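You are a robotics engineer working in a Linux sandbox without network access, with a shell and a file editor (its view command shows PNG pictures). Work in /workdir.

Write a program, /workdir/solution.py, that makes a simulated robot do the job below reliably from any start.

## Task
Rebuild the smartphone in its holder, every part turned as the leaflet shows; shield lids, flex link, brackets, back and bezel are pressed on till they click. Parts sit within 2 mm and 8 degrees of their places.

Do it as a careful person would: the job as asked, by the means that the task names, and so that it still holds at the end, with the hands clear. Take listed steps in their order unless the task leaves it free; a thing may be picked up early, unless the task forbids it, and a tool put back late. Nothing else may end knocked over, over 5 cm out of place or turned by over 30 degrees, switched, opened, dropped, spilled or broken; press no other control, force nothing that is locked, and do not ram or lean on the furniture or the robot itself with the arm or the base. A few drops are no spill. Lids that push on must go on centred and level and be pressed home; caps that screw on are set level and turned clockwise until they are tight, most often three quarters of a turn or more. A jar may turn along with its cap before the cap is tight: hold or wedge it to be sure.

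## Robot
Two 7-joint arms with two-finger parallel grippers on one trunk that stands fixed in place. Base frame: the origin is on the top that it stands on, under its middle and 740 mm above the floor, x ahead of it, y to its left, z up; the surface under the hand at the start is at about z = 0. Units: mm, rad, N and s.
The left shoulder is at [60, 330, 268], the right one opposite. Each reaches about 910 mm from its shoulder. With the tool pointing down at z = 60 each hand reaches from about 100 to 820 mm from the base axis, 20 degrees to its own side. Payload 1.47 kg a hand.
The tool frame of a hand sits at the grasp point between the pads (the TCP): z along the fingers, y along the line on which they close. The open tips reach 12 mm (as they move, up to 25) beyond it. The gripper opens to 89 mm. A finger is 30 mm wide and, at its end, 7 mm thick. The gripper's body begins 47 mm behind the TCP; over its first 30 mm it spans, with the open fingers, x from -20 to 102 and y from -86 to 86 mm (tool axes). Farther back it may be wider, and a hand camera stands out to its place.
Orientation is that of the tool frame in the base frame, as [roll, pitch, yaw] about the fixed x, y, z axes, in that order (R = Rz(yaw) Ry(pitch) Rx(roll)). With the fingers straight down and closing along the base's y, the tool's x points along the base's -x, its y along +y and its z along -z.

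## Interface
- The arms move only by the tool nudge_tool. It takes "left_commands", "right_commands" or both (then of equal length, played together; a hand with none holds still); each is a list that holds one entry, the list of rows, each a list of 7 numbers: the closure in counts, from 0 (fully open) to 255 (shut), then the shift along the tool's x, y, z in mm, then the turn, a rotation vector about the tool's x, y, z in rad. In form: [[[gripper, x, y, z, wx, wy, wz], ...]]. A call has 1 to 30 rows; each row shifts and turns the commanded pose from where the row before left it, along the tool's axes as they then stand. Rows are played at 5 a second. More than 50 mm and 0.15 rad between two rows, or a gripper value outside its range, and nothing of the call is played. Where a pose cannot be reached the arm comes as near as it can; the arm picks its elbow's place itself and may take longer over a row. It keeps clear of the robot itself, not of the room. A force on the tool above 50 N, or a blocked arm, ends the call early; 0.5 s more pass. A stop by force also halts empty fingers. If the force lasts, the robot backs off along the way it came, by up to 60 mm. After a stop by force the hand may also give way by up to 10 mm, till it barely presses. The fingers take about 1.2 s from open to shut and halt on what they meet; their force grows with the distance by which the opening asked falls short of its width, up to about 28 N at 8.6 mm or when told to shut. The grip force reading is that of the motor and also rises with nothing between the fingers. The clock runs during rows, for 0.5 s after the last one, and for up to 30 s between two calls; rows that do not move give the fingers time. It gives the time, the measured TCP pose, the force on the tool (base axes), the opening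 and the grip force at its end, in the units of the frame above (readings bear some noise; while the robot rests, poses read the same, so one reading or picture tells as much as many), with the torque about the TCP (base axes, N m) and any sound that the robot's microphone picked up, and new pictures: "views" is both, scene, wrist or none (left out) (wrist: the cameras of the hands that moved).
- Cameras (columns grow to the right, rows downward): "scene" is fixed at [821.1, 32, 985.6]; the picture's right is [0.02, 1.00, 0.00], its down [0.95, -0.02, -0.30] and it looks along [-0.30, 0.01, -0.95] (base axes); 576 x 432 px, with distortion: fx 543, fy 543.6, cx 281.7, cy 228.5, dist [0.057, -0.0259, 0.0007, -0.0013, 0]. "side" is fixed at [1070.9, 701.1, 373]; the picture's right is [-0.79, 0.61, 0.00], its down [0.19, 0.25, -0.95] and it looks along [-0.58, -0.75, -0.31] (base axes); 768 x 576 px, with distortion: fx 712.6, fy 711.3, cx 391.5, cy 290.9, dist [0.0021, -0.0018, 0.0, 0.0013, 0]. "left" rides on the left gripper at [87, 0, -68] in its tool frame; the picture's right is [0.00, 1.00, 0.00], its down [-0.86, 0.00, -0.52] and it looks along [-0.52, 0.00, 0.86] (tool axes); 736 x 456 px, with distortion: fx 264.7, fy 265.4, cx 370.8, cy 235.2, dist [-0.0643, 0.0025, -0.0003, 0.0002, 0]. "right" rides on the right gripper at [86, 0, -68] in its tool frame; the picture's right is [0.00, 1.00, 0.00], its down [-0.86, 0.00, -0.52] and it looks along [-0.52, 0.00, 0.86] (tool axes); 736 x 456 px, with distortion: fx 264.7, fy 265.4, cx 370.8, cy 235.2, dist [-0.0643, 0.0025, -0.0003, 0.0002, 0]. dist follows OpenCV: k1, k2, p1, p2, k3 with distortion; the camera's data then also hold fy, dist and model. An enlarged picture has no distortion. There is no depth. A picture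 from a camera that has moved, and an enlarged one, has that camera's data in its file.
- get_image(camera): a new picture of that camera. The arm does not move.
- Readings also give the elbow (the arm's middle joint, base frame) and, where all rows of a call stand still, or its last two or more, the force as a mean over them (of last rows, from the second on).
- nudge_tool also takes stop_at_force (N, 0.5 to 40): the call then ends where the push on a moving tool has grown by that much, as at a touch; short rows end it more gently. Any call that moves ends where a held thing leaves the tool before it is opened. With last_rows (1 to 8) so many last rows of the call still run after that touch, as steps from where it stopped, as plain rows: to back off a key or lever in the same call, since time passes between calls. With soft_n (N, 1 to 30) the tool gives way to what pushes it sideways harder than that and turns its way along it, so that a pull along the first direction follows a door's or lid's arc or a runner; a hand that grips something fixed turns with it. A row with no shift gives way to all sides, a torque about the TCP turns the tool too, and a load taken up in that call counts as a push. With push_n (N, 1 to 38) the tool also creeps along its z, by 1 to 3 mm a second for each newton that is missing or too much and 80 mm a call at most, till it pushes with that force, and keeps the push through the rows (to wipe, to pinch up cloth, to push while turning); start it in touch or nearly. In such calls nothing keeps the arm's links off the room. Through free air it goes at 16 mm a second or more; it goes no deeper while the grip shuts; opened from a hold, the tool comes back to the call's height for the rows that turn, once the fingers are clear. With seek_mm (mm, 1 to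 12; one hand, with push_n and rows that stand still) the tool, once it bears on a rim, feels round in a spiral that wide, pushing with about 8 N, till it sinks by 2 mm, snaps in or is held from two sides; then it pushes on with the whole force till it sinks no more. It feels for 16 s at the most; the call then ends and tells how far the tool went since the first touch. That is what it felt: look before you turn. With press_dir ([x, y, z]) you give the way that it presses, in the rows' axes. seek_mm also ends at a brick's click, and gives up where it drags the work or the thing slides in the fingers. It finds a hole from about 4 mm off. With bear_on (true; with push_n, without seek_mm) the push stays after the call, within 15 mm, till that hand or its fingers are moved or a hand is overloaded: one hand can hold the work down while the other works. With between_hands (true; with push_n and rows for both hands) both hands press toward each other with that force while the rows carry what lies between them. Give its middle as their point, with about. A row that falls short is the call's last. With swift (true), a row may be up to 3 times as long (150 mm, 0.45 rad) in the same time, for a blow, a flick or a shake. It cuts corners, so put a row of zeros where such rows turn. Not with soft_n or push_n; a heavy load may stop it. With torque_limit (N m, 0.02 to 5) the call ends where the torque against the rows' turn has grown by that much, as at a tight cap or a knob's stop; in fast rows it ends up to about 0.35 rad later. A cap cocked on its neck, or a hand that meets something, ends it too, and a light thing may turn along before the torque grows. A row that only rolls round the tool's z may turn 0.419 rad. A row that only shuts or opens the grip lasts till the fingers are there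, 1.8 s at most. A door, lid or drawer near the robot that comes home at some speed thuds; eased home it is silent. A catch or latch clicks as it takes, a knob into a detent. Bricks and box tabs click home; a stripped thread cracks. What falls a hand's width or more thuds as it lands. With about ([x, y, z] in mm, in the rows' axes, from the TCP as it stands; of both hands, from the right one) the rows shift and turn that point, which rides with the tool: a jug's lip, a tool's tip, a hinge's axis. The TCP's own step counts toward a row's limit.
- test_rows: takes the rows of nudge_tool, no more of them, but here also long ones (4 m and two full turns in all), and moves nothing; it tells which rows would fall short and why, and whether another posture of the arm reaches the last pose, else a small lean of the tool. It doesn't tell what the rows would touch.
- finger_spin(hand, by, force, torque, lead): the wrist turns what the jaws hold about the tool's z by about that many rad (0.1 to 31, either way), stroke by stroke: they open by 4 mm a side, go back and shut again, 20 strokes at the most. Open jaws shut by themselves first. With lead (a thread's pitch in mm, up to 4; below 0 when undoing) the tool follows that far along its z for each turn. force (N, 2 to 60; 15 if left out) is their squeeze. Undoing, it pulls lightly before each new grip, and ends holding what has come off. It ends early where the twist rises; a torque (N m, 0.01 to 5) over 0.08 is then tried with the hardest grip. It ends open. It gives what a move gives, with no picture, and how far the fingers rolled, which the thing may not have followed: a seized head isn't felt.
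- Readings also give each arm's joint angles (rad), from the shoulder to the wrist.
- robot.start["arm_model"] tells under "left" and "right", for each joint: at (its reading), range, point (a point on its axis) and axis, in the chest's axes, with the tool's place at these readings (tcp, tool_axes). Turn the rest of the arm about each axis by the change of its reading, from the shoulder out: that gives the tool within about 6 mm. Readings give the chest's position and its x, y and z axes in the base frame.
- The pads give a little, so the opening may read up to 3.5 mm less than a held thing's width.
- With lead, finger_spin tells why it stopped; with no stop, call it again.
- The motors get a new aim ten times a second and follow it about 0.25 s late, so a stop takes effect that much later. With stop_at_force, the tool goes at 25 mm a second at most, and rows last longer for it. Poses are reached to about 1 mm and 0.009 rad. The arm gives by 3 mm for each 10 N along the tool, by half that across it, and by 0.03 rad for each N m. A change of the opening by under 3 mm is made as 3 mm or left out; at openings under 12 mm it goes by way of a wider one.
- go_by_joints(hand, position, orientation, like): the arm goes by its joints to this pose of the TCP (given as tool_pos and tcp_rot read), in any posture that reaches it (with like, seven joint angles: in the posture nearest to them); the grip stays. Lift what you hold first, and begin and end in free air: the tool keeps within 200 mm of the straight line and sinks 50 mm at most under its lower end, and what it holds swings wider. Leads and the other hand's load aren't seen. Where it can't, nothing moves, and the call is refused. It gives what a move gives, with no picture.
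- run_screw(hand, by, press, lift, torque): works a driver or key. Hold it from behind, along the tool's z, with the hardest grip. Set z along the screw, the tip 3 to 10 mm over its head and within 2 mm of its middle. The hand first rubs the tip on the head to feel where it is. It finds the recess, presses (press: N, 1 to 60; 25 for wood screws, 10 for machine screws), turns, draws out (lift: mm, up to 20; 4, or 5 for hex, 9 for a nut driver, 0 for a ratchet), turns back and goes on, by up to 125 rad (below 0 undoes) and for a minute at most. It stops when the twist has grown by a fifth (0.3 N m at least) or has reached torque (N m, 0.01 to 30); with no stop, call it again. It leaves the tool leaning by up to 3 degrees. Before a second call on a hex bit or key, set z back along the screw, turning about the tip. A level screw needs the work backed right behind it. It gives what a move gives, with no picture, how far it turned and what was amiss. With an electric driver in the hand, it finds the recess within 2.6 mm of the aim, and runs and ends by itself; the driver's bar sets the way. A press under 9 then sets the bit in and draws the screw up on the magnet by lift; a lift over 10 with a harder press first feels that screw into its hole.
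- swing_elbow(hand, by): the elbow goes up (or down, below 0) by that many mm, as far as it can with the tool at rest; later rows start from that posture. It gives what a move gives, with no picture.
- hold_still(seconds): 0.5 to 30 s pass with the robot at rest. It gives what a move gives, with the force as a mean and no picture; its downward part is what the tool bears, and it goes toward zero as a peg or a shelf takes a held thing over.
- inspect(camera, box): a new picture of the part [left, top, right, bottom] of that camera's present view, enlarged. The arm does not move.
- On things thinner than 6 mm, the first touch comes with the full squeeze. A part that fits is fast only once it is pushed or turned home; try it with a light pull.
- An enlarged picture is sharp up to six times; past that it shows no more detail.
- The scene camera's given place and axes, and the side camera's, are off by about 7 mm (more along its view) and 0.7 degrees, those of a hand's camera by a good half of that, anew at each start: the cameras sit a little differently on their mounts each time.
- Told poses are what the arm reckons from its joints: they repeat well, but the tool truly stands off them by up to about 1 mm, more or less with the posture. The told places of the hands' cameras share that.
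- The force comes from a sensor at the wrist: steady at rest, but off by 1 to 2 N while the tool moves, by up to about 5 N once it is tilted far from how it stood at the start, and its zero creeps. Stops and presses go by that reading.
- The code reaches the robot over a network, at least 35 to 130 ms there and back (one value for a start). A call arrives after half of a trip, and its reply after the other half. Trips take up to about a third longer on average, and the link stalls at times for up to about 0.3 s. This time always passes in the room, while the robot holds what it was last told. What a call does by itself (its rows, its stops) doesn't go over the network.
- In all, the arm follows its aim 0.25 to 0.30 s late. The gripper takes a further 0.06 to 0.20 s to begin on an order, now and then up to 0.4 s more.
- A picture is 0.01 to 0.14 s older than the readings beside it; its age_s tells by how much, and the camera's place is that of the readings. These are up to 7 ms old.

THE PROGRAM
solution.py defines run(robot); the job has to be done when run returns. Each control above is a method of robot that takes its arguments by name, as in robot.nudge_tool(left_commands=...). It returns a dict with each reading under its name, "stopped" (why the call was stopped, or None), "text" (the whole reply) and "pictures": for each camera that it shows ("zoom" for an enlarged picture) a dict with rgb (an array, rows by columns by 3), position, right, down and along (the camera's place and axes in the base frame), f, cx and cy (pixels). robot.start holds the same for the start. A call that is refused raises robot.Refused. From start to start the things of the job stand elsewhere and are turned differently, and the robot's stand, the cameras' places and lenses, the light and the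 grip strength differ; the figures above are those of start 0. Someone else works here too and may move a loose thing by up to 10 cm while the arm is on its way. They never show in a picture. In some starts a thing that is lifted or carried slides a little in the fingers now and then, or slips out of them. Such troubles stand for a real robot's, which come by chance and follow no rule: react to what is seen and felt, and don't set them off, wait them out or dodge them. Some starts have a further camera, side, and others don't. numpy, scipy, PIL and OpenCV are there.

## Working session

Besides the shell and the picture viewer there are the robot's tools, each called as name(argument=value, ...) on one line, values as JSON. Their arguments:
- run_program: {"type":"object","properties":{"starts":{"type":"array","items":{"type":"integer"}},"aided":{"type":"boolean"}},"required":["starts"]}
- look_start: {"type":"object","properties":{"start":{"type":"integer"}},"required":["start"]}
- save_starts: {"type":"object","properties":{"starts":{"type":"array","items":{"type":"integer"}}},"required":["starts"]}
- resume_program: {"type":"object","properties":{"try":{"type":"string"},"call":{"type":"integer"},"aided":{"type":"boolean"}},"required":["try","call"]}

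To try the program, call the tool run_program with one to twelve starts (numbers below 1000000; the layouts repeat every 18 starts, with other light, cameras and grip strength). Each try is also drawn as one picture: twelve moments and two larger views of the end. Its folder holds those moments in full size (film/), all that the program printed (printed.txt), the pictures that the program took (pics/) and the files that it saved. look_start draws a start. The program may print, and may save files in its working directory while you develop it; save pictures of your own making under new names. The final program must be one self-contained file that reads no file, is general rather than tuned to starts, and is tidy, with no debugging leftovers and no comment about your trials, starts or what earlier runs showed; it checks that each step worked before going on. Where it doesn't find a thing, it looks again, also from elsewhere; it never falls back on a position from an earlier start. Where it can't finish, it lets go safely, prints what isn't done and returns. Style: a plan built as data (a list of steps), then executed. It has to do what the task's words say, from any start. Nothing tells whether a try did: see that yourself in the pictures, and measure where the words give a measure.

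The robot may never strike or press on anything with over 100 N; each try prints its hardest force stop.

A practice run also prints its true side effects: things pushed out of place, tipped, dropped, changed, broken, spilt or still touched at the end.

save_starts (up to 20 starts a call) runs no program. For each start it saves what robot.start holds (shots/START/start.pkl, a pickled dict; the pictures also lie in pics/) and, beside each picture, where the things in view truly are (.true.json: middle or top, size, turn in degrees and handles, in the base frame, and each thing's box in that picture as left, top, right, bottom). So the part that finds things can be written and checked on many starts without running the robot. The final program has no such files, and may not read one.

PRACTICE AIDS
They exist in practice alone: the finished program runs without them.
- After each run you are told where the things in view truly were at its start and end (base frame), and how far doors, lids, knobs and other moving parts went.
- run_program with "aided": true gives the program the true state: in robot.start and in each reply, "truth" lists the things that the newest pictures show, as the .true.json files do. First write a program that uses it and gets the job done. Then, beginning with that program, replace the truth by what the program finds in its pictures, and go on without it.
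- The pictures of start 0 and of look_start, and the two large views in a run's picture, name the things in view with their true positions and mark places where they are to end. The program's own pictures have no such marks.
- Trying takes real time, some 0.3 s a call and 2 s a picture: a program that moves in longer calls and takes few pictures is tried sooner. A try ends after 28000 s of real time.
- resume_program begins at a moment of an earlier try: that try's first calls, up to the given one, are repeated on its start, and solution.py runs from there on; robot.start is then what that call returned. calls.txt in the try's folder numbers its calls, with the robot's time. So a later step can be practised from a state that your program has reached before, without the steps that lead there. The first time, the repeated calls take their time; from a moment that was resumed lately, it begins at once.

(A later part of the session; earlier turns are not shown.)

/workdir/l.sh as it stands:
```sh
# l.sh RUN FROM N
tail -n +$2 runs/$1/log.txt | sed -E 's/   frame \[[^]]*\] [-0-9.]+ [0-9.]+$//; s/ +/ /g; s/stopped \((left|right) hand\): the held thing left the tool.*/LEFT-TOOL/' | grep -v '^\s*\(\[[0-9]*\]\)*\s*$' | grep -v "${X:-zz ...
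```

View /workdir/tmp/a.png

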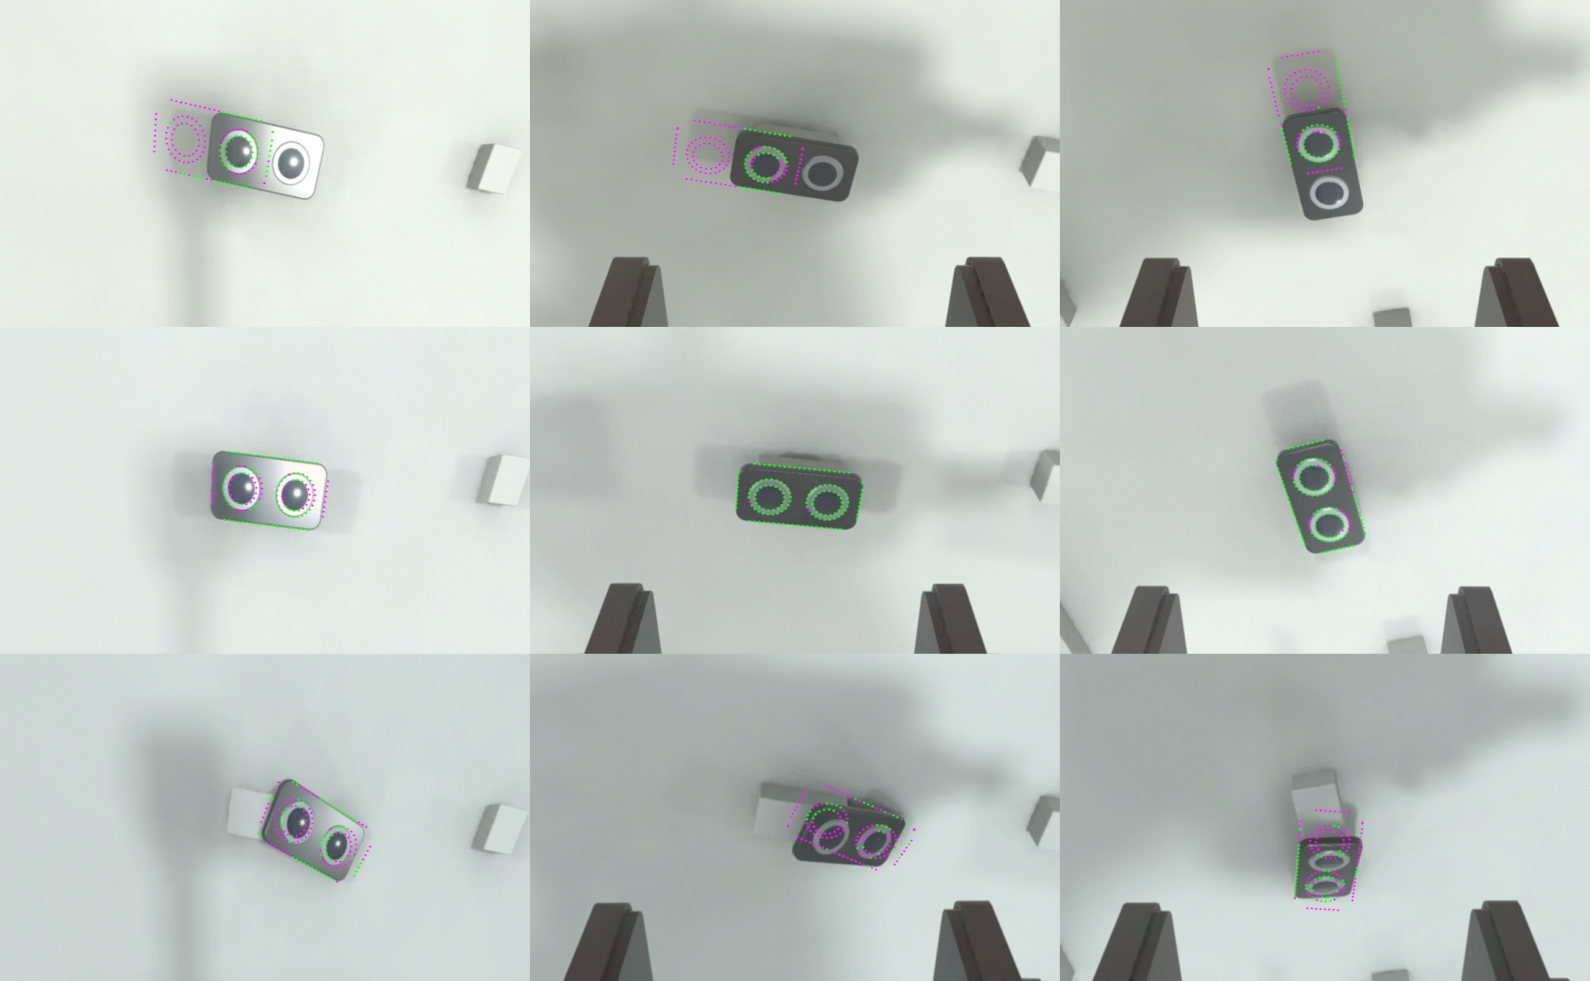

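```bash
cd /workdir && export W=230 X='steer \|resight'; echo ---13 earpiece; sh l.sh 040_start13 32 16; echo ---13 lid; sh l.sh 040_start13 682 32; echo --- 11 vib; sh l.sh 040_start11 416 50
```

```text
---13 earpiece
== earpiece 221.7
[43] truth [344.0, -259.0, 7.0] tilt 0 yaw -45.0
[44] close earpiece [ 343.17 -259.76 5.87] [('earpiece', ([ 343.94, -259.02, 7.21]), 0, (0.91), (0.0))]
 choose right costs [1.5, 0.5] 2.8 w 9 tool [ 0. 0. 26.28] [180. -0. 0.] seat True lift 2.8 -inf tips False
[45][46] refit [ 0.22 -0.56 0. ] 1.0
 touch True -0.75 [-1.2 0.2 3.3]
 depth error 0.38
[47] refit [-0.27 0.35 0. ] 0.88
 shut 8.9 18.1 [0. 0.1 0.3]
 held [-0.12 0.01 0. ] [ 0.04 -0.05 0.1 ] 0.71 8.9
[48] refused it found no way there; nothing moved [ 0.19 -0.31 0.06 2.85 0.03 0.6 1. ] [([ 0.82, 0.01, -0.3 , 2.67, 2.19, 0.57, -2.67])]
 refused it found no way there; nothing moved [ 0.19 -0.31 0.06 2.85 0.03 0.6 1. ] [([ 0.52, 0.01, 0. , 2.67, 2.19, 0.57, -2.67])]
SETBACK the right arm has no way there
 aside 6.87 [ 389.55 -313.95 30.18] [179.9 4.4 0. ] [-0. -0. 0.]
 down True [-0.25 -0.25 0.02] [-0.8 0.2 3.3] [ 0.07 -0.01 -0.02 2.75 -0.01 0.4 0.01]
== earpiece 270.9
---13 lid
== large shield lid 1442.5
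[248] truth [610.0, -130.0, 15.0] tilt 0 yaw 90.0
[249] close large shield lid [ 611.06 -130.46 11.12] [('large shi', ([ 609.87, -130.34, 14.91]), 0, (0.63), (0.0))]
[250] close large shield lid [ 611.06 -130.46 11.12] [('large shi', ([ 609.58, -130.27, 14.33]), 0, (0.65), (0.0))]
 choose right costs [0.0, -1.0] 2.31 w 20 tool [-0. -6. 24.85] [ 127.3 -127.3 -0. ] seat True lift 2.2 -inf tips False
[251][252] refit [ 0.02 -0.06 0. ] 0.97
 touch True 0.19 [-1.1 0.7 2.2]
 depth error -0.6
[253] refit [ 0.09 -0. 0. ] 0.99
 shut 20.0 17.1 [-0.2 1.1 -0.2]
 held [ 0.06 0.12 -0. ] [0.36 0.29 0.2 ] 0.87 20.0
[254] TEXT 1475.7 stopped in row 1 (right hand): the held thing left the tool; the commanded pose is now the measured one
SETBACK the right arm was stopped: stopped in row 1 (right hand): the held thing left the tool; the commanded pose is now the measured one
== large shield lid 1478.5
[255] truth [593.0, -146.0, 11.0] tilt 90 yaw -156.0
comb [ 609.72 -130.46 4.01] [(([ 591., -147., 6.]), 90, 0.97, 0.0), (([ 591., -147., 6.]), 90, 0.97, 0.0), (([ 591., -147., 5.]), 92, 0.97, 0.0), (([ 591., -147., 5.]), 88, 0.97, 0.0), (([ 529., -162., 6.]), 0, 0.39, (0.0))]
[256][257][258] close large shield lid [ 590.83 -146.9 5.84] [('large shi', ([ 592.54, -145.74, 10.77]), 90, (0.57), 0.0)]
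 choose right costs [1.92] 0.42 w 20.0 tool [ 0.03 23.56 11.69] [ 69.6 -69.7 69. ] seat False lift 0.0 0.0 tips True
[259][260] refit [ 0.04 0.03 -0. ] 0.88
 touch True 8.66 [-0.9 0.4 2.3]
 depth error -3.34
 shut 20.0 17.8 [1.6 1.1 2.3]
 aside 2.82 [ 604.1 -315.27 27.07] [ 85.3 -80.7 61.6] [-0. 0. 0.]
 down True [-0.1 -0.03 3.23] [-0.4 0.7 0.8] [ 0.46 0.95 -0.03 1.54 -1.06 1.51 2.53]
== large shield lid 1553.5
[261] truth [605.0, -335.0, 6.0] tilt 0 yaw -177.0
comb [ 604.91 -337.92 4.01] [(([ 604., -335., 3.]), 167, 0.96, 0.0), (([ 553., -285., 5.]), 101, 0.95, 0.25), (([ 553., -285., 5.]), 79, 0.95, 0.25), (([ 575., -285., 6.]), 102, 0.92, 0.25), (([ 605., -335., 3.]), 0, 0.83, (0.0))]
[262][263] close large shield lid [ 604.42 -334.88 2.83] [('large shi', ([ 605.13, -334.64, 5.45]), 0, (0.83), (0.0))]
 choose right costs [0.0, -3.0] 2.31 w 20 tool [-0. -6. 24.85] [ 127.3 -127.3 -0. ] seat True lift 2.2 -inf tips False
[264][265] refit [ 0.15 -0.06 0. ] 0.96
 touch True 0.06 [-0.8 0.9 2.1]
 depth error 0.0
--- 11 vib
== vibration unit 1754.6
[284] truth [353.0, 354.0, 7.0] tilt 0 yaw -60.0
[285] close vibration unit [352.97 354.21 7.55] [('vibration', ([353.04, 353.99, 6.81]), 0, (0.9), (0.0))]
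 choose left costs [0.93, 0.12] 1.13 w 10 tool [ 0. 10.5 26.32] [ 127.3 -127.3 -0. ] seat True lift 0.7 -inf tips False
[286][287] refit [-0.14 0.03 0. ] 0.9
 touch True 0.12 [-0.2 1.3 4. ]
 depth error -0.51
[288] refit [-0.15 -0.06 0. ] 0.99
 shut 9.9 17.8 [0.8 1.2 0.7]
 held [-0.14 -0.09 0. ] [ 0.23 -0.54 0.05] 0.98 9.9
[289] TEXT 1789.1 LEFT-TOOL
SETBACK the left arm was stopped: LEFT-TOOL
== vibration unit 1792.7
[290] truth [509.0, 177.0, 9.0] tilt 90 yaw 77.0
comb [522.17 181.09 4.36] [(([507., 177., 7.]), 90, 0.91, 0.0), (([507., 177., 7.]), 90, 0.91, 0.0), (([537., 136., 35.]), 174, 0.74, 0.0), (([562., 107., 19.]), 89, 0.69, 0.0), (([562., 107., 19.]), 91, 0.69, 0.0)]
[291][292][293] close vibration unit [506.89 177.43 6.61] [('vibration', ([508.38, 177.31, 9.06]), 89, (0.58), 0.0)]
 choose left costs [5.1, 18.87] 5.1 w 5.0 tool [-23.61 -1.69 -9.13] [125.1 8. 123.6] seat False lift 0.0 0.0 tips False
[294][295] refit [-0.06 0.06 0. ] 0.6
SETBACK it is no longer there
== vibration unit 1852.2
[296][297][298] close vibration unit [508.38 177.31 9.06] [('vibration', ([508.4 , 177.48, 8.97]), 89, (0.64), (0.05))]
 choose left costs [3.88] 3.64 w 13.0 tool [-24.04 0.32 -9.03] [128.1 -0.8 125.6] seat False lift 0.0 0.0 tips False
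[299][300] refit [-0.1 -0.14 -0. ] 0.61
SETBACK it is no longer there
== vibration unit 1872.4
[301][302][303] close vibration unit [508.4 177.48 8.97] [('vibration', ([508.42, 177.25, 9.01]), 90, (0.57), (0.1))]
[304]comb [508.4 177.48 4.36] [(([507., 178., 6.]), 87, 0.93, (0.1)), (([507., 178., 6.]), 93, 0.93, (0.1)), (([509., 177., 19.]), 90, 0.75, (0.1)), (([509., 177., 19.]), 90, 0.75, (0.1)), (([563., 106., 19.]), 88, 0.67, (0.0))]
[305][306][307] close vibration unit [507.1 177.62 6.43] [('vibration', ([508.53, 177.41, 9.14]), 90, (0.57), (0.1))]
[308][309][310] close vibration unit [536.89 136.49 34.94] [('vibration', ([519.28, 143.78, 34.75]), 92, (0.19), (0.0))]
[311][312][313] close vibration unit [562.29 106.61 19.22] [('vibration', ([556.41, 92.29, 34.6 ]), 176, (0.4), (0.0))]
[314][315][316] close vibration unit [444.5 140.13 34.82] [('vibration', ([450.73, 140.55, 31.59]), 80, (0.35), (0.0)), ('black bra', ([417.9 , 142.16, 39.99]), 19, (0.1), (0.0))]
[317][318][319] close vibration unit [496.61 138.86 35.49] [('vibration', ([512.7 , 138.63, 29.01]), 178, (0.25), (0.0))]
[320]comb [508.4 177.48 4.36] [(([508., 176., 7.]), 86, 0.9, (0.1)), (([508., 176., 7.]), 94, 0.9, (0.1)), (([509., 177., 6.]), 91, 0.9, (0.1)), (([509., 177., 6.]), 89, 0.9, (0.1)), (([479., 97., 19.]), 86, 0.74, (0.0))]
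[321][322][323] close vibration unit [507.55 176.44 6.98] [('vibration', ([508.56, 177.53, 9.33]), 90, (0.58), (0.1))]
[324][325][326] close vibration unit [478.52 96.91 19.01] [('vibration', ([481.49, 110.29, 32.99]), 90, (0.15), (0.0))]
[327][328][329] close vibration unit [563.82 93.52 34.76] [('vibration', ([558.09, 82.82, 44.66]), 86, (0.2), (0.0))]
[330][331][332] close vibration unit [554.63 92.51 35.56] [('vibration', ([556.67, 92.18, 35.96]), 171, (0.55), (0.0))]
 on frame [-42.17 -23.3 10.45] [178.2 0.5 20. ] 0.54
 choose left costs [0.45] 0.45 w 13.0 tool [ 15.1 0.3 -18.87] [ 0.7 -12.8 0.1] seat False lift 0.0 0.0 tips True
[333][334] refit [ 0.2 1.15 -0. ] 1.0
 depth error -0.91
 shut 10.8 0.0 [1. 1.4 0.9]
SETBACK the fingers lost it
== vibration unit 2073.6
[335][336][337] close vibration unit [556.67 92.18 35.96] [('vibration', ([555.62, 92.33, 35.18]), 174, (0.5), (0.05))]
[338]comb [556.67 92.18 4.36] [(([557., 91., 35.]), 170, 0.82, (0.05)), (([552., 92., 19.]), 174, 0.77, (0.05)), (([552., 92., 19.]), 175, 0.77, (0.05)), (([590., 106., 35.]), 95, 0.75, (0.0)), (([590., 106., 35.]), 85, 0.75, (0.0
[339][340][341] close vibration unit [556.77 91.01 35.22] [('vibration', ([556.12, 91.98, 35.93]), 174, (0.55), (0.05))]
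 on frame [-41.79 -23.17 9.79] [-177.5 -0.8 12.1] 0.67
 choose left costs [0.53] 0.53 w 13.0 tool [-13.12 -0.88 -19.52] [ -12.3 -3.4 -179.4] seat False lift 0.0 0.0 tips True
[342][343] refit [-2.17 -2.84 -0. ] 0.96
```

```bash
cd /workdir && cat src/d_arm.py
```

```text
# ---------------------------------------------------------------- an arm and its hand

DOWN = np.diag([-1.0, 1.0, -1.0])
FULL_WIDTH, TIP_THICKNESS, WRIST_LENGTH, REACH = 88.8, 5.7, 247.0, 705.0
ANGLE_STEP = np.radians(0.5)
SWIVELS = (0, -0.3, -0.6, 0.3, -0.9, 0.6, -1.2)
SAFE_HEIGHT, SAFE_ROOM = 52.0, 18.0
HOPELESS = 15.0     # a move that costs this much would run into something


def tip_length(width):
    """How far the finger tips reach beyond the TCP; the fingers swing on 55 mm links."""
    return np.sqrt(55 ** 2 - (width / 2 - 8.94) ** 2) - 30.04


def upright(x, y, z, yaw, pitch=0.0):
    """A tool pose with the fingers down; at yaw 0 the camera is on the robot's side, and pitch lowers it."""
    return Pose((x, y, z), turn(yaw * Z) @ DOWN @ turn(-pitch * Y))


def heading(tool):
    return np.arctan2(-tool.R[0, 1], tool.R[1, 1])


def lowest(tool):
    """The height of the hand's lowest point."""
    return min(tool([(-16, 0, 25), (16, 0, 25)])[:, 2].min(), np.min(tool(HAND[:, :3])[:, 2] - HAND[:, 3]))


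def raised(tool):
    """The pose, lifted where needed to clear everything on the table."""
    return tool.moved(max(0, SAFE_HEIGHT - lowest(tool)) * Z)


def finger_blocks(tool, width):
    tip = tip_length(width)
    return [block(tool, (-x, s * (width / 2 + y0), tip - z0), (x, s * (width / 2 + y1), tip - z1))
            for s in SIGNS for x, y0, y1, z0, z1 in ((15, 0, 7, 0, 45), (8, 7, 13, 7.5, 45), (12, 0, 28, 40, 70))]


def finger_soles(width, spread_by=0.0):
    """Points on the lower faces of the fingers and their ribs (tool axes), swept as they open by spread_by."""
    faces = [(16, 0, 7, 0), (8, 7, 13, 7.5), (16, 0, 7, 8), (16, 0, 7, 16)]
    return np.array([(x, s * (width / 2 + y), tip_length(width) - up)
                     for s in SIGNS for half, near, far, up in faces for x in np.linspace(-half, half, 21)
                     for y in np.linspace(near, far + spread_by / 2, 6 if up < 8 else 2)])


def nearest_on(line, pose):
    """The pose on a chain of rows that is nearest to the given one."""
    between = [a.moved(t * (b.p - a.p), t * rotvec_of(b.R @ a.R.T))
               for a, b in zip(line, line[1:]) for t in np.linspace(0, 1, 41)]
    return min(between, key=lambda q: np.linalg.norm(q.p - pose.p) + 30 * np.linalg.norm(q.R - pose.R))


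class Arm:
    """One arm: keeps the commanded pose, plans its moves, and takes pictures with the hand's camera."""

    def __init__(self, robot, side):
        self.robot, self.side, self.reply = robot, side, robot.start
        self.chain = Chain(robot.start, side)
        self.shoulder, self.sign = self.chain.shoulder, self.chain.sign
        self.aim, self.closure, self.heard = self.pose, 0, False
        self.lens = robot.start["pictures"][side]
        axes = Rotation.from_matrix(np.column_stack([self.lens[k] for k in ("right", "down", "along")]))
        self.camera = self.pose.inv @ Pose(self.lens["position"], axes.as_matrix())
        self.zoom, self.tip_error = 1.0, 0.0
        self.leaflet = None

    def read(self, name):
        return np.array(self.reply[f"{self.side}_{name}"], float)

    @property
    def pose(self):
        return Pose(self.read("tool_pos"), Rotation.from_euler("xyz", self.read("tcp_rot")).as_matrix())

    @property
    def width(self):
        return float(self.read("width"))

    @property
    def opening(self):
        """The opening that the fingers were last told."""
        return FULL_WIDTH * (1 - self.closure / 255)

    @property
    def holding(self):
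        return self.read("grip_force") > 6 and self.width > 2

    @property
    def tip_height(self):
        return self.pose((0, 0, tip_length(self.width) + self.tip_error))[2]

    def outward(self, place):
        """The yaw at which the last joint is in the middle of its range, with the camera on the far side."""
        return np.arctan2(*(place - self.shoulder)[1::-1]) + np.pi

    def stretch(self, tool):
        """By how many mm a tool pose lies beyond the arm's reach."""
        return np.linalg.norm(tool((0, 0, -WRIST_LENGTH)) - self.shoulder) - REACH

    def crowding(self, joints):
        """A cost for coming near the leaflet."""
        lack = max(0, SAFE_ROOM - self.chain.room(joints, self.leaflet)) / 10 if self.leaflet else 0.0
        return lack ** 2 + lack ** 3

    def postures(self, tool):
        """The joint angles that reach a tool pose on the arm's own side of the table, each after its cost."""
        stretch = self.stretch(tool)
        for swivel in SWIVELS if stretch < 0 and tool.p[1] * self.sign > -220 else ():
            joints = self.chain.solve(tool, swivel)
            if joints is not None and self.chain.under_wrist(joints) > SAFE_HEIGHT:
                yield (self.crowding(joints) + 0.3 * abs(swivel) + max(0, abs(joints[6]) - 2.1) ** 2
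                       + max(0, stretch + 60) / 100), joints

    def strain(self, tool):
        """The cost of the best posture for a tool pose; it is infinite out of reach."""
        best = np.inf
        for cost, joints in self.postures(tool):
            best = min(best, cost)
            if not self.crowding(joints):
                break
        return best

    def route(self, start, end):
        """The cost and the stops of a way between two postures that neither sags nor brushes the leaflet."""
        floor = min(SAFE_HEIGHT, *(lowest(self.chain.tool(q)) for q in (start, end))) - 4
        back, middle = np.array([0, -0.12, 0, 0, 0, 0.12, 0]), (start + end) / 2
        shoulder_first = np.r_[end[0], start[1:]]
        found = []
        for vias in ([], [middle + back], [middle + 2 * back], [middle + 3.5 * back],
                     [start + 3 * back, end + 3 * back], [shoulder_first + back]):
            stops = [start, *vias, end]
            line = [a + t * (b - a) for a, b in zip(stops, stops[1:]) for t in np.arange(1, 11) / 10]
            sag = max(0, floor - min(min(lowest(self.chain.tool(q)), self.chain.under_wrist(q)) for q in line))
            found.append((max(map(self.crowding, line)) + sag + 0.2 * len(vias), stops[1:]))
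            if found[-1][0] <= self.crowding(end) + 0.4:
                break
        return min(found, key=lambda item: item[0])

    def jump(self, goal, low):
        """Go by the joints to the goal, in a posture that also suits the pose low that is to follow."""
        start, ways = self.read("joint angles"), []
        for cost, joints in sorted(self.postures(low), key=lambda item: item[0]):
            end = self.chain.solve(goal, joints[2])
            if end is not None and (len(ways) < 2 or cost < min(way[0] for way in ways)):
                detour, stops = self.route(start, end)
                ways += [(cost + detour, stops)] * bool(detour < HOPELESS + self.crowding(start))
        for _, stops in sorted(ways, key=lambda way: way[0]):
            if _ > 1.5: log('   jump cost', round(_, 1), stops, goal.p)  # DEV
            try:
                for joints in stops:
                    tool = goal if joints is stops[-1] else self.chain.tool(joints)
                    self.note(self.robot.go_by_joints(
                        hand=self.side, position=tool.p.tolist(), like=joints.tolist(),
                        orientation=Rotation.from_matrix(tool.R).as_euler("xyz").tolist()))
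                    self.aim = self.pose if self.reply["stopped"] else tool
                    if self.reply["stopped"]:
                        return False
                if np.abs(self.read("joint angles") - joints).max() > 0.25: log('   posture off', self.read("joint angles"), joints)  # DEV
                return True
            except self.robot.Refused:
                log('   refused', sys.exc_info()[1], start, stops)  # DEV
                continue
        raise Setback(f"the {self.side} arm has no way there")

    def travel(self, goal, low=None):
        """Go up to a height that clears everything, across, and down to the goal."""
        start, end = raised(self.aim), raised(goal)
        if np.linalg.norm(end.p - start.p) < 45 and np.linalg.norm(end.R - start.R) < 0.3:
            arrived = self.go(start, end, goal, still=2)
        else:
            arrived = ((start.p[2] - self.aim.p[2] < 1 or self.go(start, still=0))
                       and self.jump(end, low or goal) and self.go(goal, still=2))
        if not arrived:
            raise Setback(f"the {self.side} arm was stopped: {self.reply['stopped']}")

    def note(self, reply):
        self.reply = reply
        self.heard |= "snap" in reply["text"]
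        odd(reply)  # DEV

    def play(self, poses=(), still=1, openings=(), **options):
        """Go through the poses, one row each, and rest; tells whether all rows were played.

        openings gives the fingers' opening for the first rows.
        """
        poses = [*poses] or [self.aim]
        poses += poses[-1:] * still
        for i in range(0, len(poses), 30):
            rows, line = [], [self.aim, *poses[i:i + 30]]
            for number, pose in enumerate(poses[i:i + 30], i):
                if number < len(openings):
                    self.set_opening(openings[number])
                step, self.aim = self.aim.inv @ pose, pose
                rows.append([self.closure, *step.p.tolist(), *rotvec_of(step.R).tolist()])
            self.note(self.robot.nudge_tool(**{f"{self.side}_commands": [rows]}, **options))
            if self.reply["stopped"]:
                self.aim = self.pose if "now the measured" in self.reply["text"] else nearest_on(line, self.pose)
                return False
        return True

    def go(self, *goals, stride=30.0, still=1, **options):
        """Go in straight lines through the goals."""
        poses = []
        for start, goal in zip((self.aim, *goals), goals):
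            shift, rotvec = goal.p - start.p, rotvec_of(goal.R @ start.R.T)
            count = np.ceil(max(np.linalg.norm(shift) / stride, np.linalg.norm(rotvec) / 0.14) - 1e-6)
            poses += [start.moved(t * shift, t * rotvec) for t in np.arange(1, count + 1) / max(count, 1)]
        return self.play(poses, still, **options)

    def rise(self, by):
        return self.go(self.aim.moved(by * Z), still=2)

    def feel(self, by, stride=2.0):
        """Go down till something is met, and stay in touch with it; tells whether anything was.

        The force reading wavers while the arm moves, so a touch only counts if it lasts at rest.
        """
        end, free = self.aim.moved(-by * Z), self.read("force")[2]
        for _ in range(6):
            if self.aim.p[2] < end.p[2] + 0.5 or self.go(end, stride=stride, still=0, stop_at_force=2.5):
                return False
            self.rise(-1)
            if self.read("force")[2] - free > 1.2:
                break
            log('     false touch', round(self.aim.p[2] - end.p[2], 1), round(self.read("force")[2] - free, 1))  # DEV
        return True

    def set_opening(self, width):
        """Takes effect with the next rows."""
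        self.closure = int(np.clip(round(255 * (1 - width / FULL_WIDTH)), 0, 255))

    def grip(self, width):
        """Move the fingers to an opening and let them come to rest."""
        self.set_opening(width)
        self.play(still=0)
        self.play(still=2)

    def viewpoint(self, target, yaw, distance, slant, pitch=0.0):
        """A tool pose within reach whose camera sees the target, slant rad ahead of straight down."""
        tool = upright(0, 0, 0, yaw, pitch)
        sight = turn(yaw * Z) @ (np.sin(slant), 0, -np.cos(slant))
        tool = raised(tool.moved(target - distance * sight - (tool @ self.camera).p))
        while self.stretch(tool) > -15:
            tool = tool.moved(5 * unit((self.shoulder - tool.p) * (1, 1, 0)))
        return tool

    def face(self, target, yaws, distance, slant, pitch=0.0):
        """Go to a viewpoint at the first of the yaws that comes easily."""
        tools = [self.viewpoint(target, yaw, distance, slant, pitch) for yaw in yaws]
        self.travel(tools[np.argmin([self.strain(tool) + 0.25 * rank for rank, tool in enumerate(tools)])])

    def look(self, points, margin=10.0):
        """An enlarged picture of the room around the points."""
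        q = (self.pose @ self.camera).inv(np.atleast_2d(points))
        pixels = (self.lens["cx"], self.lens["cy"]) + self.lens["f"] * q[:, :2] / np.maximum(q[:, 2:], 10)
        size = np.array(self.lens["rgb"].shape[1::-1])
        need = np.ptp(pixels, axis=0) + 2 * margin * self.lens["f"] / max(q[:, 2].min(), 10)
        half = size / 2 * np.clip(np.max(need / size), 1 / 6, 1)
        middle = np.clip((pixels.min(0) + pixels.max(0)) / 2, half, size - half)
        box = [int(round(v)) for v in (*(middle - half), *(middle + half))]
        picture = self.robot.inspect(camera=self.side, box=box)["pictures"]["zoom"]
        return View(picture, self.pose, self.camera, self.zoom, finger_blocks(self.pose, self.width))

    def look_at(self, shape, pose, margin=12.0):
        return self.look(shape.bounds(pose).corners(), margin)
```

```bash
cd /workdir && cat src/f_grasp.py src/g_bench.py
```

```text
# ---------------------------------------------------------------- choosing grasps and strokes

PICK_GAP, RELEASE_GAP, SQUEEZE = 5.0, 3.0, 2.0
SHOVES = (16, 45, 90)
STEP_SCATTER = 0.25


@dataclass
class Grasp:
    """How the hand holds a part: the tool's pose in the part's axes, and where the part is then taken."""
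    tool: Pose
    body: Box
    width: float
    cost: float
    gap: float = PICK_GAP
    spare: float = 0.6      # how much higher the fingers may stay
    seat: Pose = None       # None: the part is only set aside
    lift: float = 0.0       # how far above its seat the fingers come to rest on something
    floor: float = 0.0      # how far above its seat they have to stay, lest they upset a neighbour
    tips: bool = False      # the hand tips over as it sets it aside

    def soles(self, tool):
        return tool(finger_soles(self.width, self.gap))

    def sweeps(self, tool, points):
        """Which of the points lie under the open fingers."""
        x, y, _ = np.abs(tool.inv(points)).T
        return (x < 17.5) & (y > self.width / 2 - 1) & (y < (self.width + self.gap) / 2 + 8.5)


def seat_grasps(part, depth, blocks, tippy):
    """The grasps on a part that lies flat, rated by how far the fingers let it go in (frame axes)."""
    for body, side in itertools.product(part.bodies, part.sides):
        width = (body.h, body.w)[side % 2]
        for offset in np.arange(-10.5, 11, 1.5) if width + PICK_GAP < FULL_WIDTH else ():
            tool = upright(body.x, body.y, body.z1 - depth + tip_length(width), side * np.pi / 2)
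            tool = tool @ Pose((offset, 0, 0))
            soles = tool(finger_soles(width, RELEASE_GAP))
            for seat in part.seats():
                lift = max(0.0, -headroom(seat(soles), blocks, 0.3))
                floor = 1.2 - headroom(seat(soles), tippy, 0.3)
                height = max(lift, floor, part.rim - 1.4)
                room = min((b.distance(seat(soles) + height * Z).min() for b in tippy), default=np.inf)
                cost = 0.003 * offset ** 2 + height + max(0, 2 - room)
                yield Grasp(tool, body, width, cost, seat=seat, lift=lift, floor=floor)


def closing_ways(part, pose, bearing):
    """Ways to close the fingers on a part: the direction, the width that they may end at, and a cost if it is unusual.

    A small part may also be taken across its corners, at turns counted from bearing.
    """
    size, level = np.ptp(part.solid, axis=0), np.flatnonzero(np.abs(pose.R[2]) < 0.6)
    for k, sign in itertools.product(level, SIGNS):
        yield sign * pose.R[:, k], size[k], 0.7 * (1 - k not in part.sides)
    for yaw in () if part.large else bearing + np.arange(24) * np.pi / 12:
        yield turn(yaw * Z) @ Y, size[level].min(), 1.5


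def rough_grasps(part, depth, pose, bearing):
    """The grasps that bring a part, however it lies, to a bare place and a step nearer to lying flat.

    A part on its side or back is best taken at the fingers' corner, so that the tipped hand can set it down.
    """
    points, up = pose(part.solid), pose.R[:, 2]
    for body, (axis, least, unusual) in itertools.product(part.bodies, closing_ways(part, pose, bearing)):
        box = body.placed(pose)
        tool = upright(*box.pose.p[:2], 0, np.arctan2(-axis[0], axis[1]))
        (x, y, _), z = tool.inv(points).T, points[:, 2]
        reach = max(12, np.ptp(tool.inv(box.corners())[:, 0]) / 2 - 8)
        holds = [(offset, False, unusual + 3 * (pose.tilt > 0.87)) for offset in np.linspace(-reach, reach, 17)]
        if not (unusual or -2.6 < np.arctan2(up @ tool.R[:, 0], up[2]) < 0.87):
            cost = (up[2] < -0.5) * (least < max(body.w, body.h)) + max(0, tool.inv(pose.p)[0] / 10)
            holds += [(offset, True, cost) for offset in (10, 11.5)]
        for offset, tips, cost in holds:
            ends = np.sort(y[np.abs(x - offset) < 18])[[0, -1]]
            extent, skin = np.ptp(ends), 0.7 + np.ptp(z) * abs(axis[2])
            faces = [z[(np.abs(x - offset) < 14.5) & (np.abs(y - end) < skin)] for end in ends]
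            if all(map(len, faces)) and extent + PICK_GAP < FULL_WIDTH - 2:
                top, width = min(map(max, faces)), min(least, extent)
                deep = max(depth, 0.6 * (top - min(map(min, faces))))
                grip = tool.moved((top - deep + tip_length(width)) * Z) @ Pose((offset, ends.mean(), 0))
                cost += 3 * abs(axis[2]) + 0.6 * (offset / reach) ** 2 + 2 * max(0, 2.5 - top + z.min())
                yield Grasp(pose.inv @ grip, body, width, cost, extent - width + PICK_GAP,
                            spare=deep - min(part.depth, 3.5) + 0.6, tips=tips)


class Surroundings:
    """What stands round a loose part: known things, whatever else a view shows, and where the fingers have failed."""

    def __init__(self, sighting, view, bench, others, failed):
        self.part, self.leaflet, self.bearing = sighting.part, bench.arm.leaflet, bench.frame.yaw
        self.blocks = bench.built(bench.frame) + others
        self.plan = Plan(view, sighting.middle, self.part.shape.radius + 45, 0.5)
        self.clutter = self.plan.clutter(self.part.shape.bounds(sighting.pose)) * (not bench.on_holder(sighting.middle))
        self.suspects = [(points, self.plan.sample(self.clutter, points) + 0.02) for points in failed]

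    def hindrance(self, points, spare=0.0):
        """A cost for bringing the points down to where they are."""
        lowest_points = points[points[:, 2] < points[:, 2].min() + 1]
        return (2 * max(0, -headroom(points, self.blocks, 1.2) - spare)
                + min(1.5, 60 * self.plan.sample(self.clutter, lowest_points).mean())
                + max(0, 4 - self.leaflet.distance(points).min()))

    def rate(self, grasp, pose):
        tool = pose @ grasp.tool
        return grasp.cost + self.hindrance(grasp.soles(tool), grasp.spare) + sum(
            min(4, 8 * np.average(grasp.sweeps(tool, points), weights=odds)) for points, odds in self.suspects)

    def shoves(self, pose):
        """Strokes of the shut fingers that push the part to where it is easier to take: cost, start and end."""
        part, level = self.part, pose.R[:, np.argmin(np.abs(pose.R[2]))]
        points = pose(part.solid)
        for side, length in itertools.product(range(4), SHOVES if part.large else SHOVES[:1]):
            tool = upright(*pose(part.shape.middle)[:2], tip_length(0), np.arctan2(level[1], level[0]) + side * np.pi / 2)
            way, local, steps = -length * tool.R[:, 1], tool.inv(points), np.linspace(0, 1, 2 + length // 10)
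            path = np.vstack([points + t * way + 1.5 * Z for t in steps[1:]])
            outcome = length / 60 + min(10, 2 * max(0, -headroom(path, self.blocks, -1.2))) + min(
                (self.rate(grasp, pose.moved(way)) for grasp in rough_grasps(part, part.depth, pose.moved(way), self.bearing)),
                default=4)
            near = points[local[:, 1] > local[:, 1].max() - 3, 2]
            for share in np.linspace(-1, 1, 9):
                start = tool @ Pose((share * (np.ptp(local[:, 0]) / 2 + 10), local[:, 1].max() + TIP_THICKNESS + 2.5, 0))
                soles = np.vstack([start.moved(t * way)(finger_soles(0)) for t in steps])
                lift = max(points[:, 2].min() + 1, 0.7 - headroom(soles, self.blocks, 0.7))
                start = start.moved(lift * Z)
                cost = outcome + self.hindrance(start(finger_soles(0)), 1) + 3 * max(0, 2 + lift - near.max()) + share ** 2
                cost += sum(4 * np.average(np.abs(start.inv(soles)[:, :2] / (16, 7)).max(1) < 1, weights=odds)
                            for soles, odds in self.suspects)
                yield cost, start, start.moved(way)


def presses_on(top, blocks):
    """Poses of the shut fingers on the spot top, each with the room that is left over other things."""
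    for side in range(4):
        for offset in (0, -4, 4, -8, 8):
            tool = upright(top[0], top[1], top[2] + tip_length(0), side * np.pi / 2) @ Pose((offset, 0, 0))
            yield tool, min(headroom(tool(finger_soles(0)), blocks, 0.7), 0.8) - 0.02 * abs(offset)


def strokes_on(part, pose, blocks):
    """Sideways strokes of the shut fingers that push a part back over its seat: merit, start and end (frame axes)."""
    seat = min(part.seats(), key=partial(part.misfit, pose))
    for box, side in itertools.product(part.bodies, range(4)):
        tool = seat @ upright(box.x, box.y, tip_length(0), side * np.pi / 2)
        corners = pose([(box.x + i * box.w / 2, box.y + j * box.h / 2, box.z1) for i in SIGNS for j in SIGNS])
        reach, half = tool.inv(corners)[:, 1], (box.h, box.w)[side % 2] / 2
        overhang, edge = reach.max() - half, corners[np.argsort(reach)[2:], 2].mean() - seat.p[2]
        for offset in np.arange(-12, 12.1, 3):
            end = tool @ Pose((offset, half + TIP_THICKNESS, 0))
            start = end @ Pose((0, max(overhang, 0) + 2, 0))
            soles = np.vstack([each(finger_soles(0)) for each in (start, end)])
            lift = max(edge - 4.5, 0.3 - headroom(soles, blocks, 0.3))
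            need = np.clip(overhang, 0, 2) + 0.1 * overhang + edge - box.z1
            merit = need + np.interp(edge - lift, (0.3, 1, 3.5), (-3, 0, 0.8)) - 0.02 * abs(offset)
            yield merit, start.moved(lift * Z), end.moved(lift * Z)


def best_step(tool, held, goal, part):
    """The step that is likely to bring a held part nearest to its goal, as a shift and a turn.

    The arm moves by whole millimetres, and not exactly; a lean by half degrees makes up the fractions.
    """
    corners = part.corners()
    level = np.round(rotvec_of(goal.R @ (tool @ held).R.T) / ANGLE_STEP)
    steps = []
    for lean in itertools.product(range(-3, 4), range(-3, 4), range(-1, 2)):
        rotvec = (level + lean) * ANGLE_STEP
        pose = tool.moved(0, rotvec) @ held
        for shift in np.round(goal.p - pose.p) * np.array([(1, 1, 1), (0, 0, 1)]):
            errors = goal.inv(pose(corners) + shift) - corners
            error = np.hypot(np.abs(errors[:, :2]).max(), STEP_SCATTER * shift[:2].any())
            steps.append((error + 0.15 * np.ptp(errors[:, 2]) + 0.03 * rotvec.any(), shift, rotvec))
    return min(steps, key=lambda step: step[0])[1:]


# ---------------------------------------------------------------- the bench: arms, leaflet and holder

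STATIONS = (110, -110, 330, -330, 550, -550)
OTHER_STATIONS = (10, 220, -220, 440, -440)
NEAR, FAR, STRIP = 270, 730, 110


class Bench:
    """Knows where the holder stands and what is in it. One arm works at a time, and the other is parked."""

    def __init__(self, robot):
        self.arms = [Arm(robot, side) for side in ("left", "right")]
        self.arm, self.parked = self.arms[0], set()
        self.frames, self.seated = {}, []

    @property
    def frame(self):
        """The frame's pose, as the working arm has it."""
        return self.frames[self.arm]

    @property
    def mat(self):
        return self.frame.p[2] - FRAME_HEIGHT

    @property
    def riders(self):
        return [(part.shape, Pose(part.seat)) for part in self.seated]

    @property
    def other(self):
        return next(arm for arm in self.arms if arm is not self.arm)

    @property
    def tippy(self):
        return [part.shape.bounds(Pose(part.seat)) for part in self.seated if part.tippy]

    def built(self, frame=Pose(), without=None):
        return FRAME.blocks(frame) + [b for part in self.seated if part is not without
                                      for b in part.shape.blocks(frame @ Pose(part.seat))]

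    def on_holder(self, place, margin=0):
        return np.all(np.abs(self.frame.inv(place)[:2]) < FRAME.size[:2] / 2 + margin)

    def has_seated(self, sighting):
        """Whether what was seen is in truth a part in its seat."""
        return any(np.linalg.norm(sighting.middle - self.frame(part.seat + part.shape.middle)) < 3 for part in self.seated)

    def use(self, arm):
        for other in self.arms:
            if other is not arm:
                self.park(other)
        self.parked.discard(arm)
        self.arm = arm
        return arm

    def easiest(self, options):
        """The cost, arm and choice of the best of the options, each a cost, the tool poses it needs and a choice."""
        winner = np.inf, None, None
        for cost, tools, choice in sorted(options, key=lambda option: option[0]):
            for arm in self.arms:
                total = cost + 0.2 * (arm is not self.arm)
                for tool in tools:
                    total += arm.strain(tool) if total < winner[0] else 0
                if total < winner[0]:
                    winner = total, arm, choice
        return winner

    def arm_for(self, y):
        """The working arm if that line of the table suits it, else the other."""
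        return self.use(self.arm if y * self.arm.sign > -60 else self.other)

    def park(self, arm):
        if arm not in self.parked:
            arm.travel(upright(360, 480 * arm.sign, 360, np.pi + 0.4 * arm.sign))
            self.parked.add(arm)

    def overview(self, y, reach):
        """A picture of the strip of table across y, from high above."""
        arm = self.arm
        arm.set_opening(FULL_WIDTH)
        arm.face(np.array([(NEAR + FAR) / 2, y, 0]), np.pi + arm.sign * np.pi / 2 * np.array(SIGNS), 300, 0, -0.33)
        return arm.look([(x, y + s * reach, 0) for x in (NEAR, FAR) for s in SIGNS], 0)

    def find_leaflet(self):
        """Learn where the leaflet stands, which the arms have to keep clear of."""
        arm = self.arm
        for x, y, z in ((330, 130, 450), (380, 220, 480), (380, 150, 400)):
            arm.travel(upright(x, y, z, np.pi, 0.25))
            view = arm.look([(250, side, height) for side in (-400, 600) for height in (0, 300)])
            sheet, score = find_sheet(view)
            log('leaflet', fmt(sheet), round(score, 2)); keep('leaf', view, P=sheet)  # DEV
            if score > 0.5:
                for each in self.arms:
                    each.leaflet = block(sheet, (-210, -155, -8), (210, 148.5, 0))
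                return
        raise Setback("the leaflet was not found")

    def find_holder(self):
        arm = self.use(self.arm)
        for y in arm.sign * np.array([80, -120, 280, 0]):
            plan = Plan(self.overview(y, 200), ((NEAR + FAR) / 2, y, FRAME_HEIGHT + 4), (280, 240), 1.6)
            guess = plan.search(HOLDER, [flat(*plan.middle, yaw) for yaw in spread(2 * np.pi, 0.04)], 1)[0][1]
            arm.face(guess.p, arm.outward(guess.p) + np.array([0, -1, 1]), 230, 0.1)
            view = arm.look_at(FRAME, guess, 25)
            frame, score = max((find_frame_near(view, guess.moved(0, yaw * Z), self.riders) for yaw in (0, np.pi)),
                               key=lambda item: item[1])
            log('holder', fmt(guess), fmt(frame), round(score, 2)); keep('holder', view, F=frame)  # DEV
            if score > 0.65:
                self.frames = self.frames or dict.fromkeys(self.arms, flat(*guess.p, frame.yaw))
                return self.note_frame(frame)
        raise Setback("the holder was not found")

    def note_frame(self, seen):
        """The holder is loose: follow its slide over the mat."""
        slide = flat(*seen.p[:2], 0, seen.yaw) @ flat(*self.frame.p[:2], 0, self.frame.yaw).inv
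        self.frames = {arm: slide @ frame for arm, frame in self.frames.items()}

    def sight_frame(self, view, blocks=()):
        """The frame's exact pose in a close view, or None where the holder has gone."""
        def fitted(start):
            return fit([view], FRAME, start, (1, 1, 0.06, 0.001, 0.001, 0.003), (9, 5, 2.5, 1.5), blocks, self.riders)

        frame, score = fitted(self.frame)
        if score < 0.7:
            starts = (self.frame @ flat(x, y, 0) for x in (-1.5, 0, 1.5) for y in (-1.5, 0, 1.5))
            frame, score = max(map(fitted, starts), key=lambda item: item[1])
        if apart(frame.p, self.frame.p) > 0.8:
            frame, score = fitted(Pose((*frame.p[:2], self.frame.p[2]), frame.R))
        log('   frame', frame.p - self.frame.p, round(np.degrees(wrap(frame.yaw - self.frame.yaw)), 2), round(score, 2))  # DEV
        if score < 0.5:
            keep('noframe', view, F=frame)  # DEV
            return None
        self.note_frame(frame)
        return frame

    def tied(self, view, blocks=()):
        """The view in the frame's axes, or None where the holder has gone."""
        frame = self.sight_frame(view, blocks)
        return frame and view.relative_to(frame)

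    def examine(self, part=None):
        """Views of a part's seat, or of the whole frame, from aslant and from straight above (frame axes)."""
        arm = self.use(self.arm)
        shape, seat = (part or BACK).shape, Pose((part or BACK).seat)
        arm.set_opening(FULL_WIDTH)
        for _ in range(2):
            place, views = self.frame @ seat, []
            yaws = heading(arm.aim) + np.array([0, 1, -1, 2]) * np.pi / 2 if part else place.yaw + np.array([0, np.pi])
            for slant in (0.55, 0):
                arm.face(place(shape.middle), yaws, 140 + shape.radius / 3, slant)
                views.append(self.tied(arm.look_at(shape, place, 35 - shape.radius / 4), shape.blocks(place) if part else ()))
                if views[-1]: keep('after' if part else 'review', views[-1], part=(part or BACK).name, P=seat)  # DEV
            if all(views):
                return views
            self.find_holder()
        raise Setback("the holder keeps moving")

    def sight_seat(self, views, part):
        """How far a part is from its seat, as the views have it; infinite where it does not show there."""
        blocks, found = self.built(without=part), []
        for shift in (0 * Z, *(2 * sign * axis + Z for axis in (X, Y) for sign in SIGNS)):
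            seen, score = fit(views, part.shape, Pose(part.seat + shift), (1, 1, 1, 0.1, 0.1, 0.1), (9, 5, 3, 2, 1.5), blocks)
            found.append((score * colour_score(views, part.shape, seen, blocks) ** 0.7 - 0.08 * shift.any(), seen))
        score, seen = max(found, key=lambda item: item[0])
        log('  seat', part.name, fmt(Pose(part.seat).inv @ seen), round(part.offset(seen), 2), round(score, 2))  # DEV
        return part.offset(seen) if score > 0.35 else np.inf

    def displaced(self):
        """The parts that lie loose and uncovered in the frame and have left their seats."""
        views = self.examine()
        loose = [part for part in self.seated if not part.clicks and views[-1].sees(
            part.corners() + part.seat + part.shape.size[2] * Z, self.built(without=part)).mean() > 0.6]
        return [part for part in loose if self.sight_seat(views, part) > 1.15]

    def calibrate(self, side):
        """Learn where a hand's camera sits by looking at the frame from all round, and where its tips end."""
        arm = self.use(next(arm for arm in self.arms if arm.side == side))
        stations = [(-2.4, 0.3, 0.55, 170), (-1.9, 0, 0.7, 135), (-1.3, -0.35, -0.1, 150), (-0.6, 0, 0.25, 230),
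                    (0.1, 0, 0.7, 130), (0.7, 0.3, 0.55, 190), (1.3, -0.35, -0.1, 150), (2.2, 0, 0.7, 135)]
        arm.set_opening(FULL_WIDTH)
        edges = []
        for wrist, pitch, slant, distance in stations:
            tools = (arm.viewpoint(self.frame.p, arm.outward(self.frame.p) + wrist, distance, s, pitch)
                     for s in (slant, slant - 0.3, slant + 0.3))
            tool = next((tool for tool in tools if arm.strain(tool) < 2.5), None)
            if tool:
                arm.travel(tool)
                view = arm.look_at(FRAME, self.frame)
                seen, score = find_frame_near(view, self.frame)
                log('  cal view', seen.p - self.frame.p, round(score, 2))  # DEV
                if score > 0.7 and apart(seen.p, self.frame.p) < 18:
                    edges.append(find_edges(view, FRAME, seen, 1.5))
        if len(edges) < 5:
            self.find_holder()
            raise Setback(f"the {side} camera saw too little of the frame")
        self.frames[arm] = solve_camera(arm, self.frame, edges)
        log('cal', fmt(self.frame), arm.camera.p, arm.zoom, len(edges))  # DEV

    def gauge_tips(self):
        """Touch the frame, to learn where the finger tips are in the camera's pictures."""
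        arm = self.arm
        arm.set_opening(0)
        arm.travel(min((self.frame @ upright(14, -14, tip_length(0) + 4, k * np.pi / 2) for k in (1, 3)), key=arm.strain))
        touched = arm.feel(7, stride=1)
        frame = self.sight_frame(arm.look_at(FRAME, self.frame))
        tips = arm.pose((0, 0, tip_length(0)))
        arm.set_opening(10)
        arm.rise(20)
        if not (touched and frame):
            self.find_holder()
            raise Setback("the finger tips missed the frame")
        arm.tip_error = frame.inv(tips)[2]
        log('tip error', arm.tip_error)  # DEV
```

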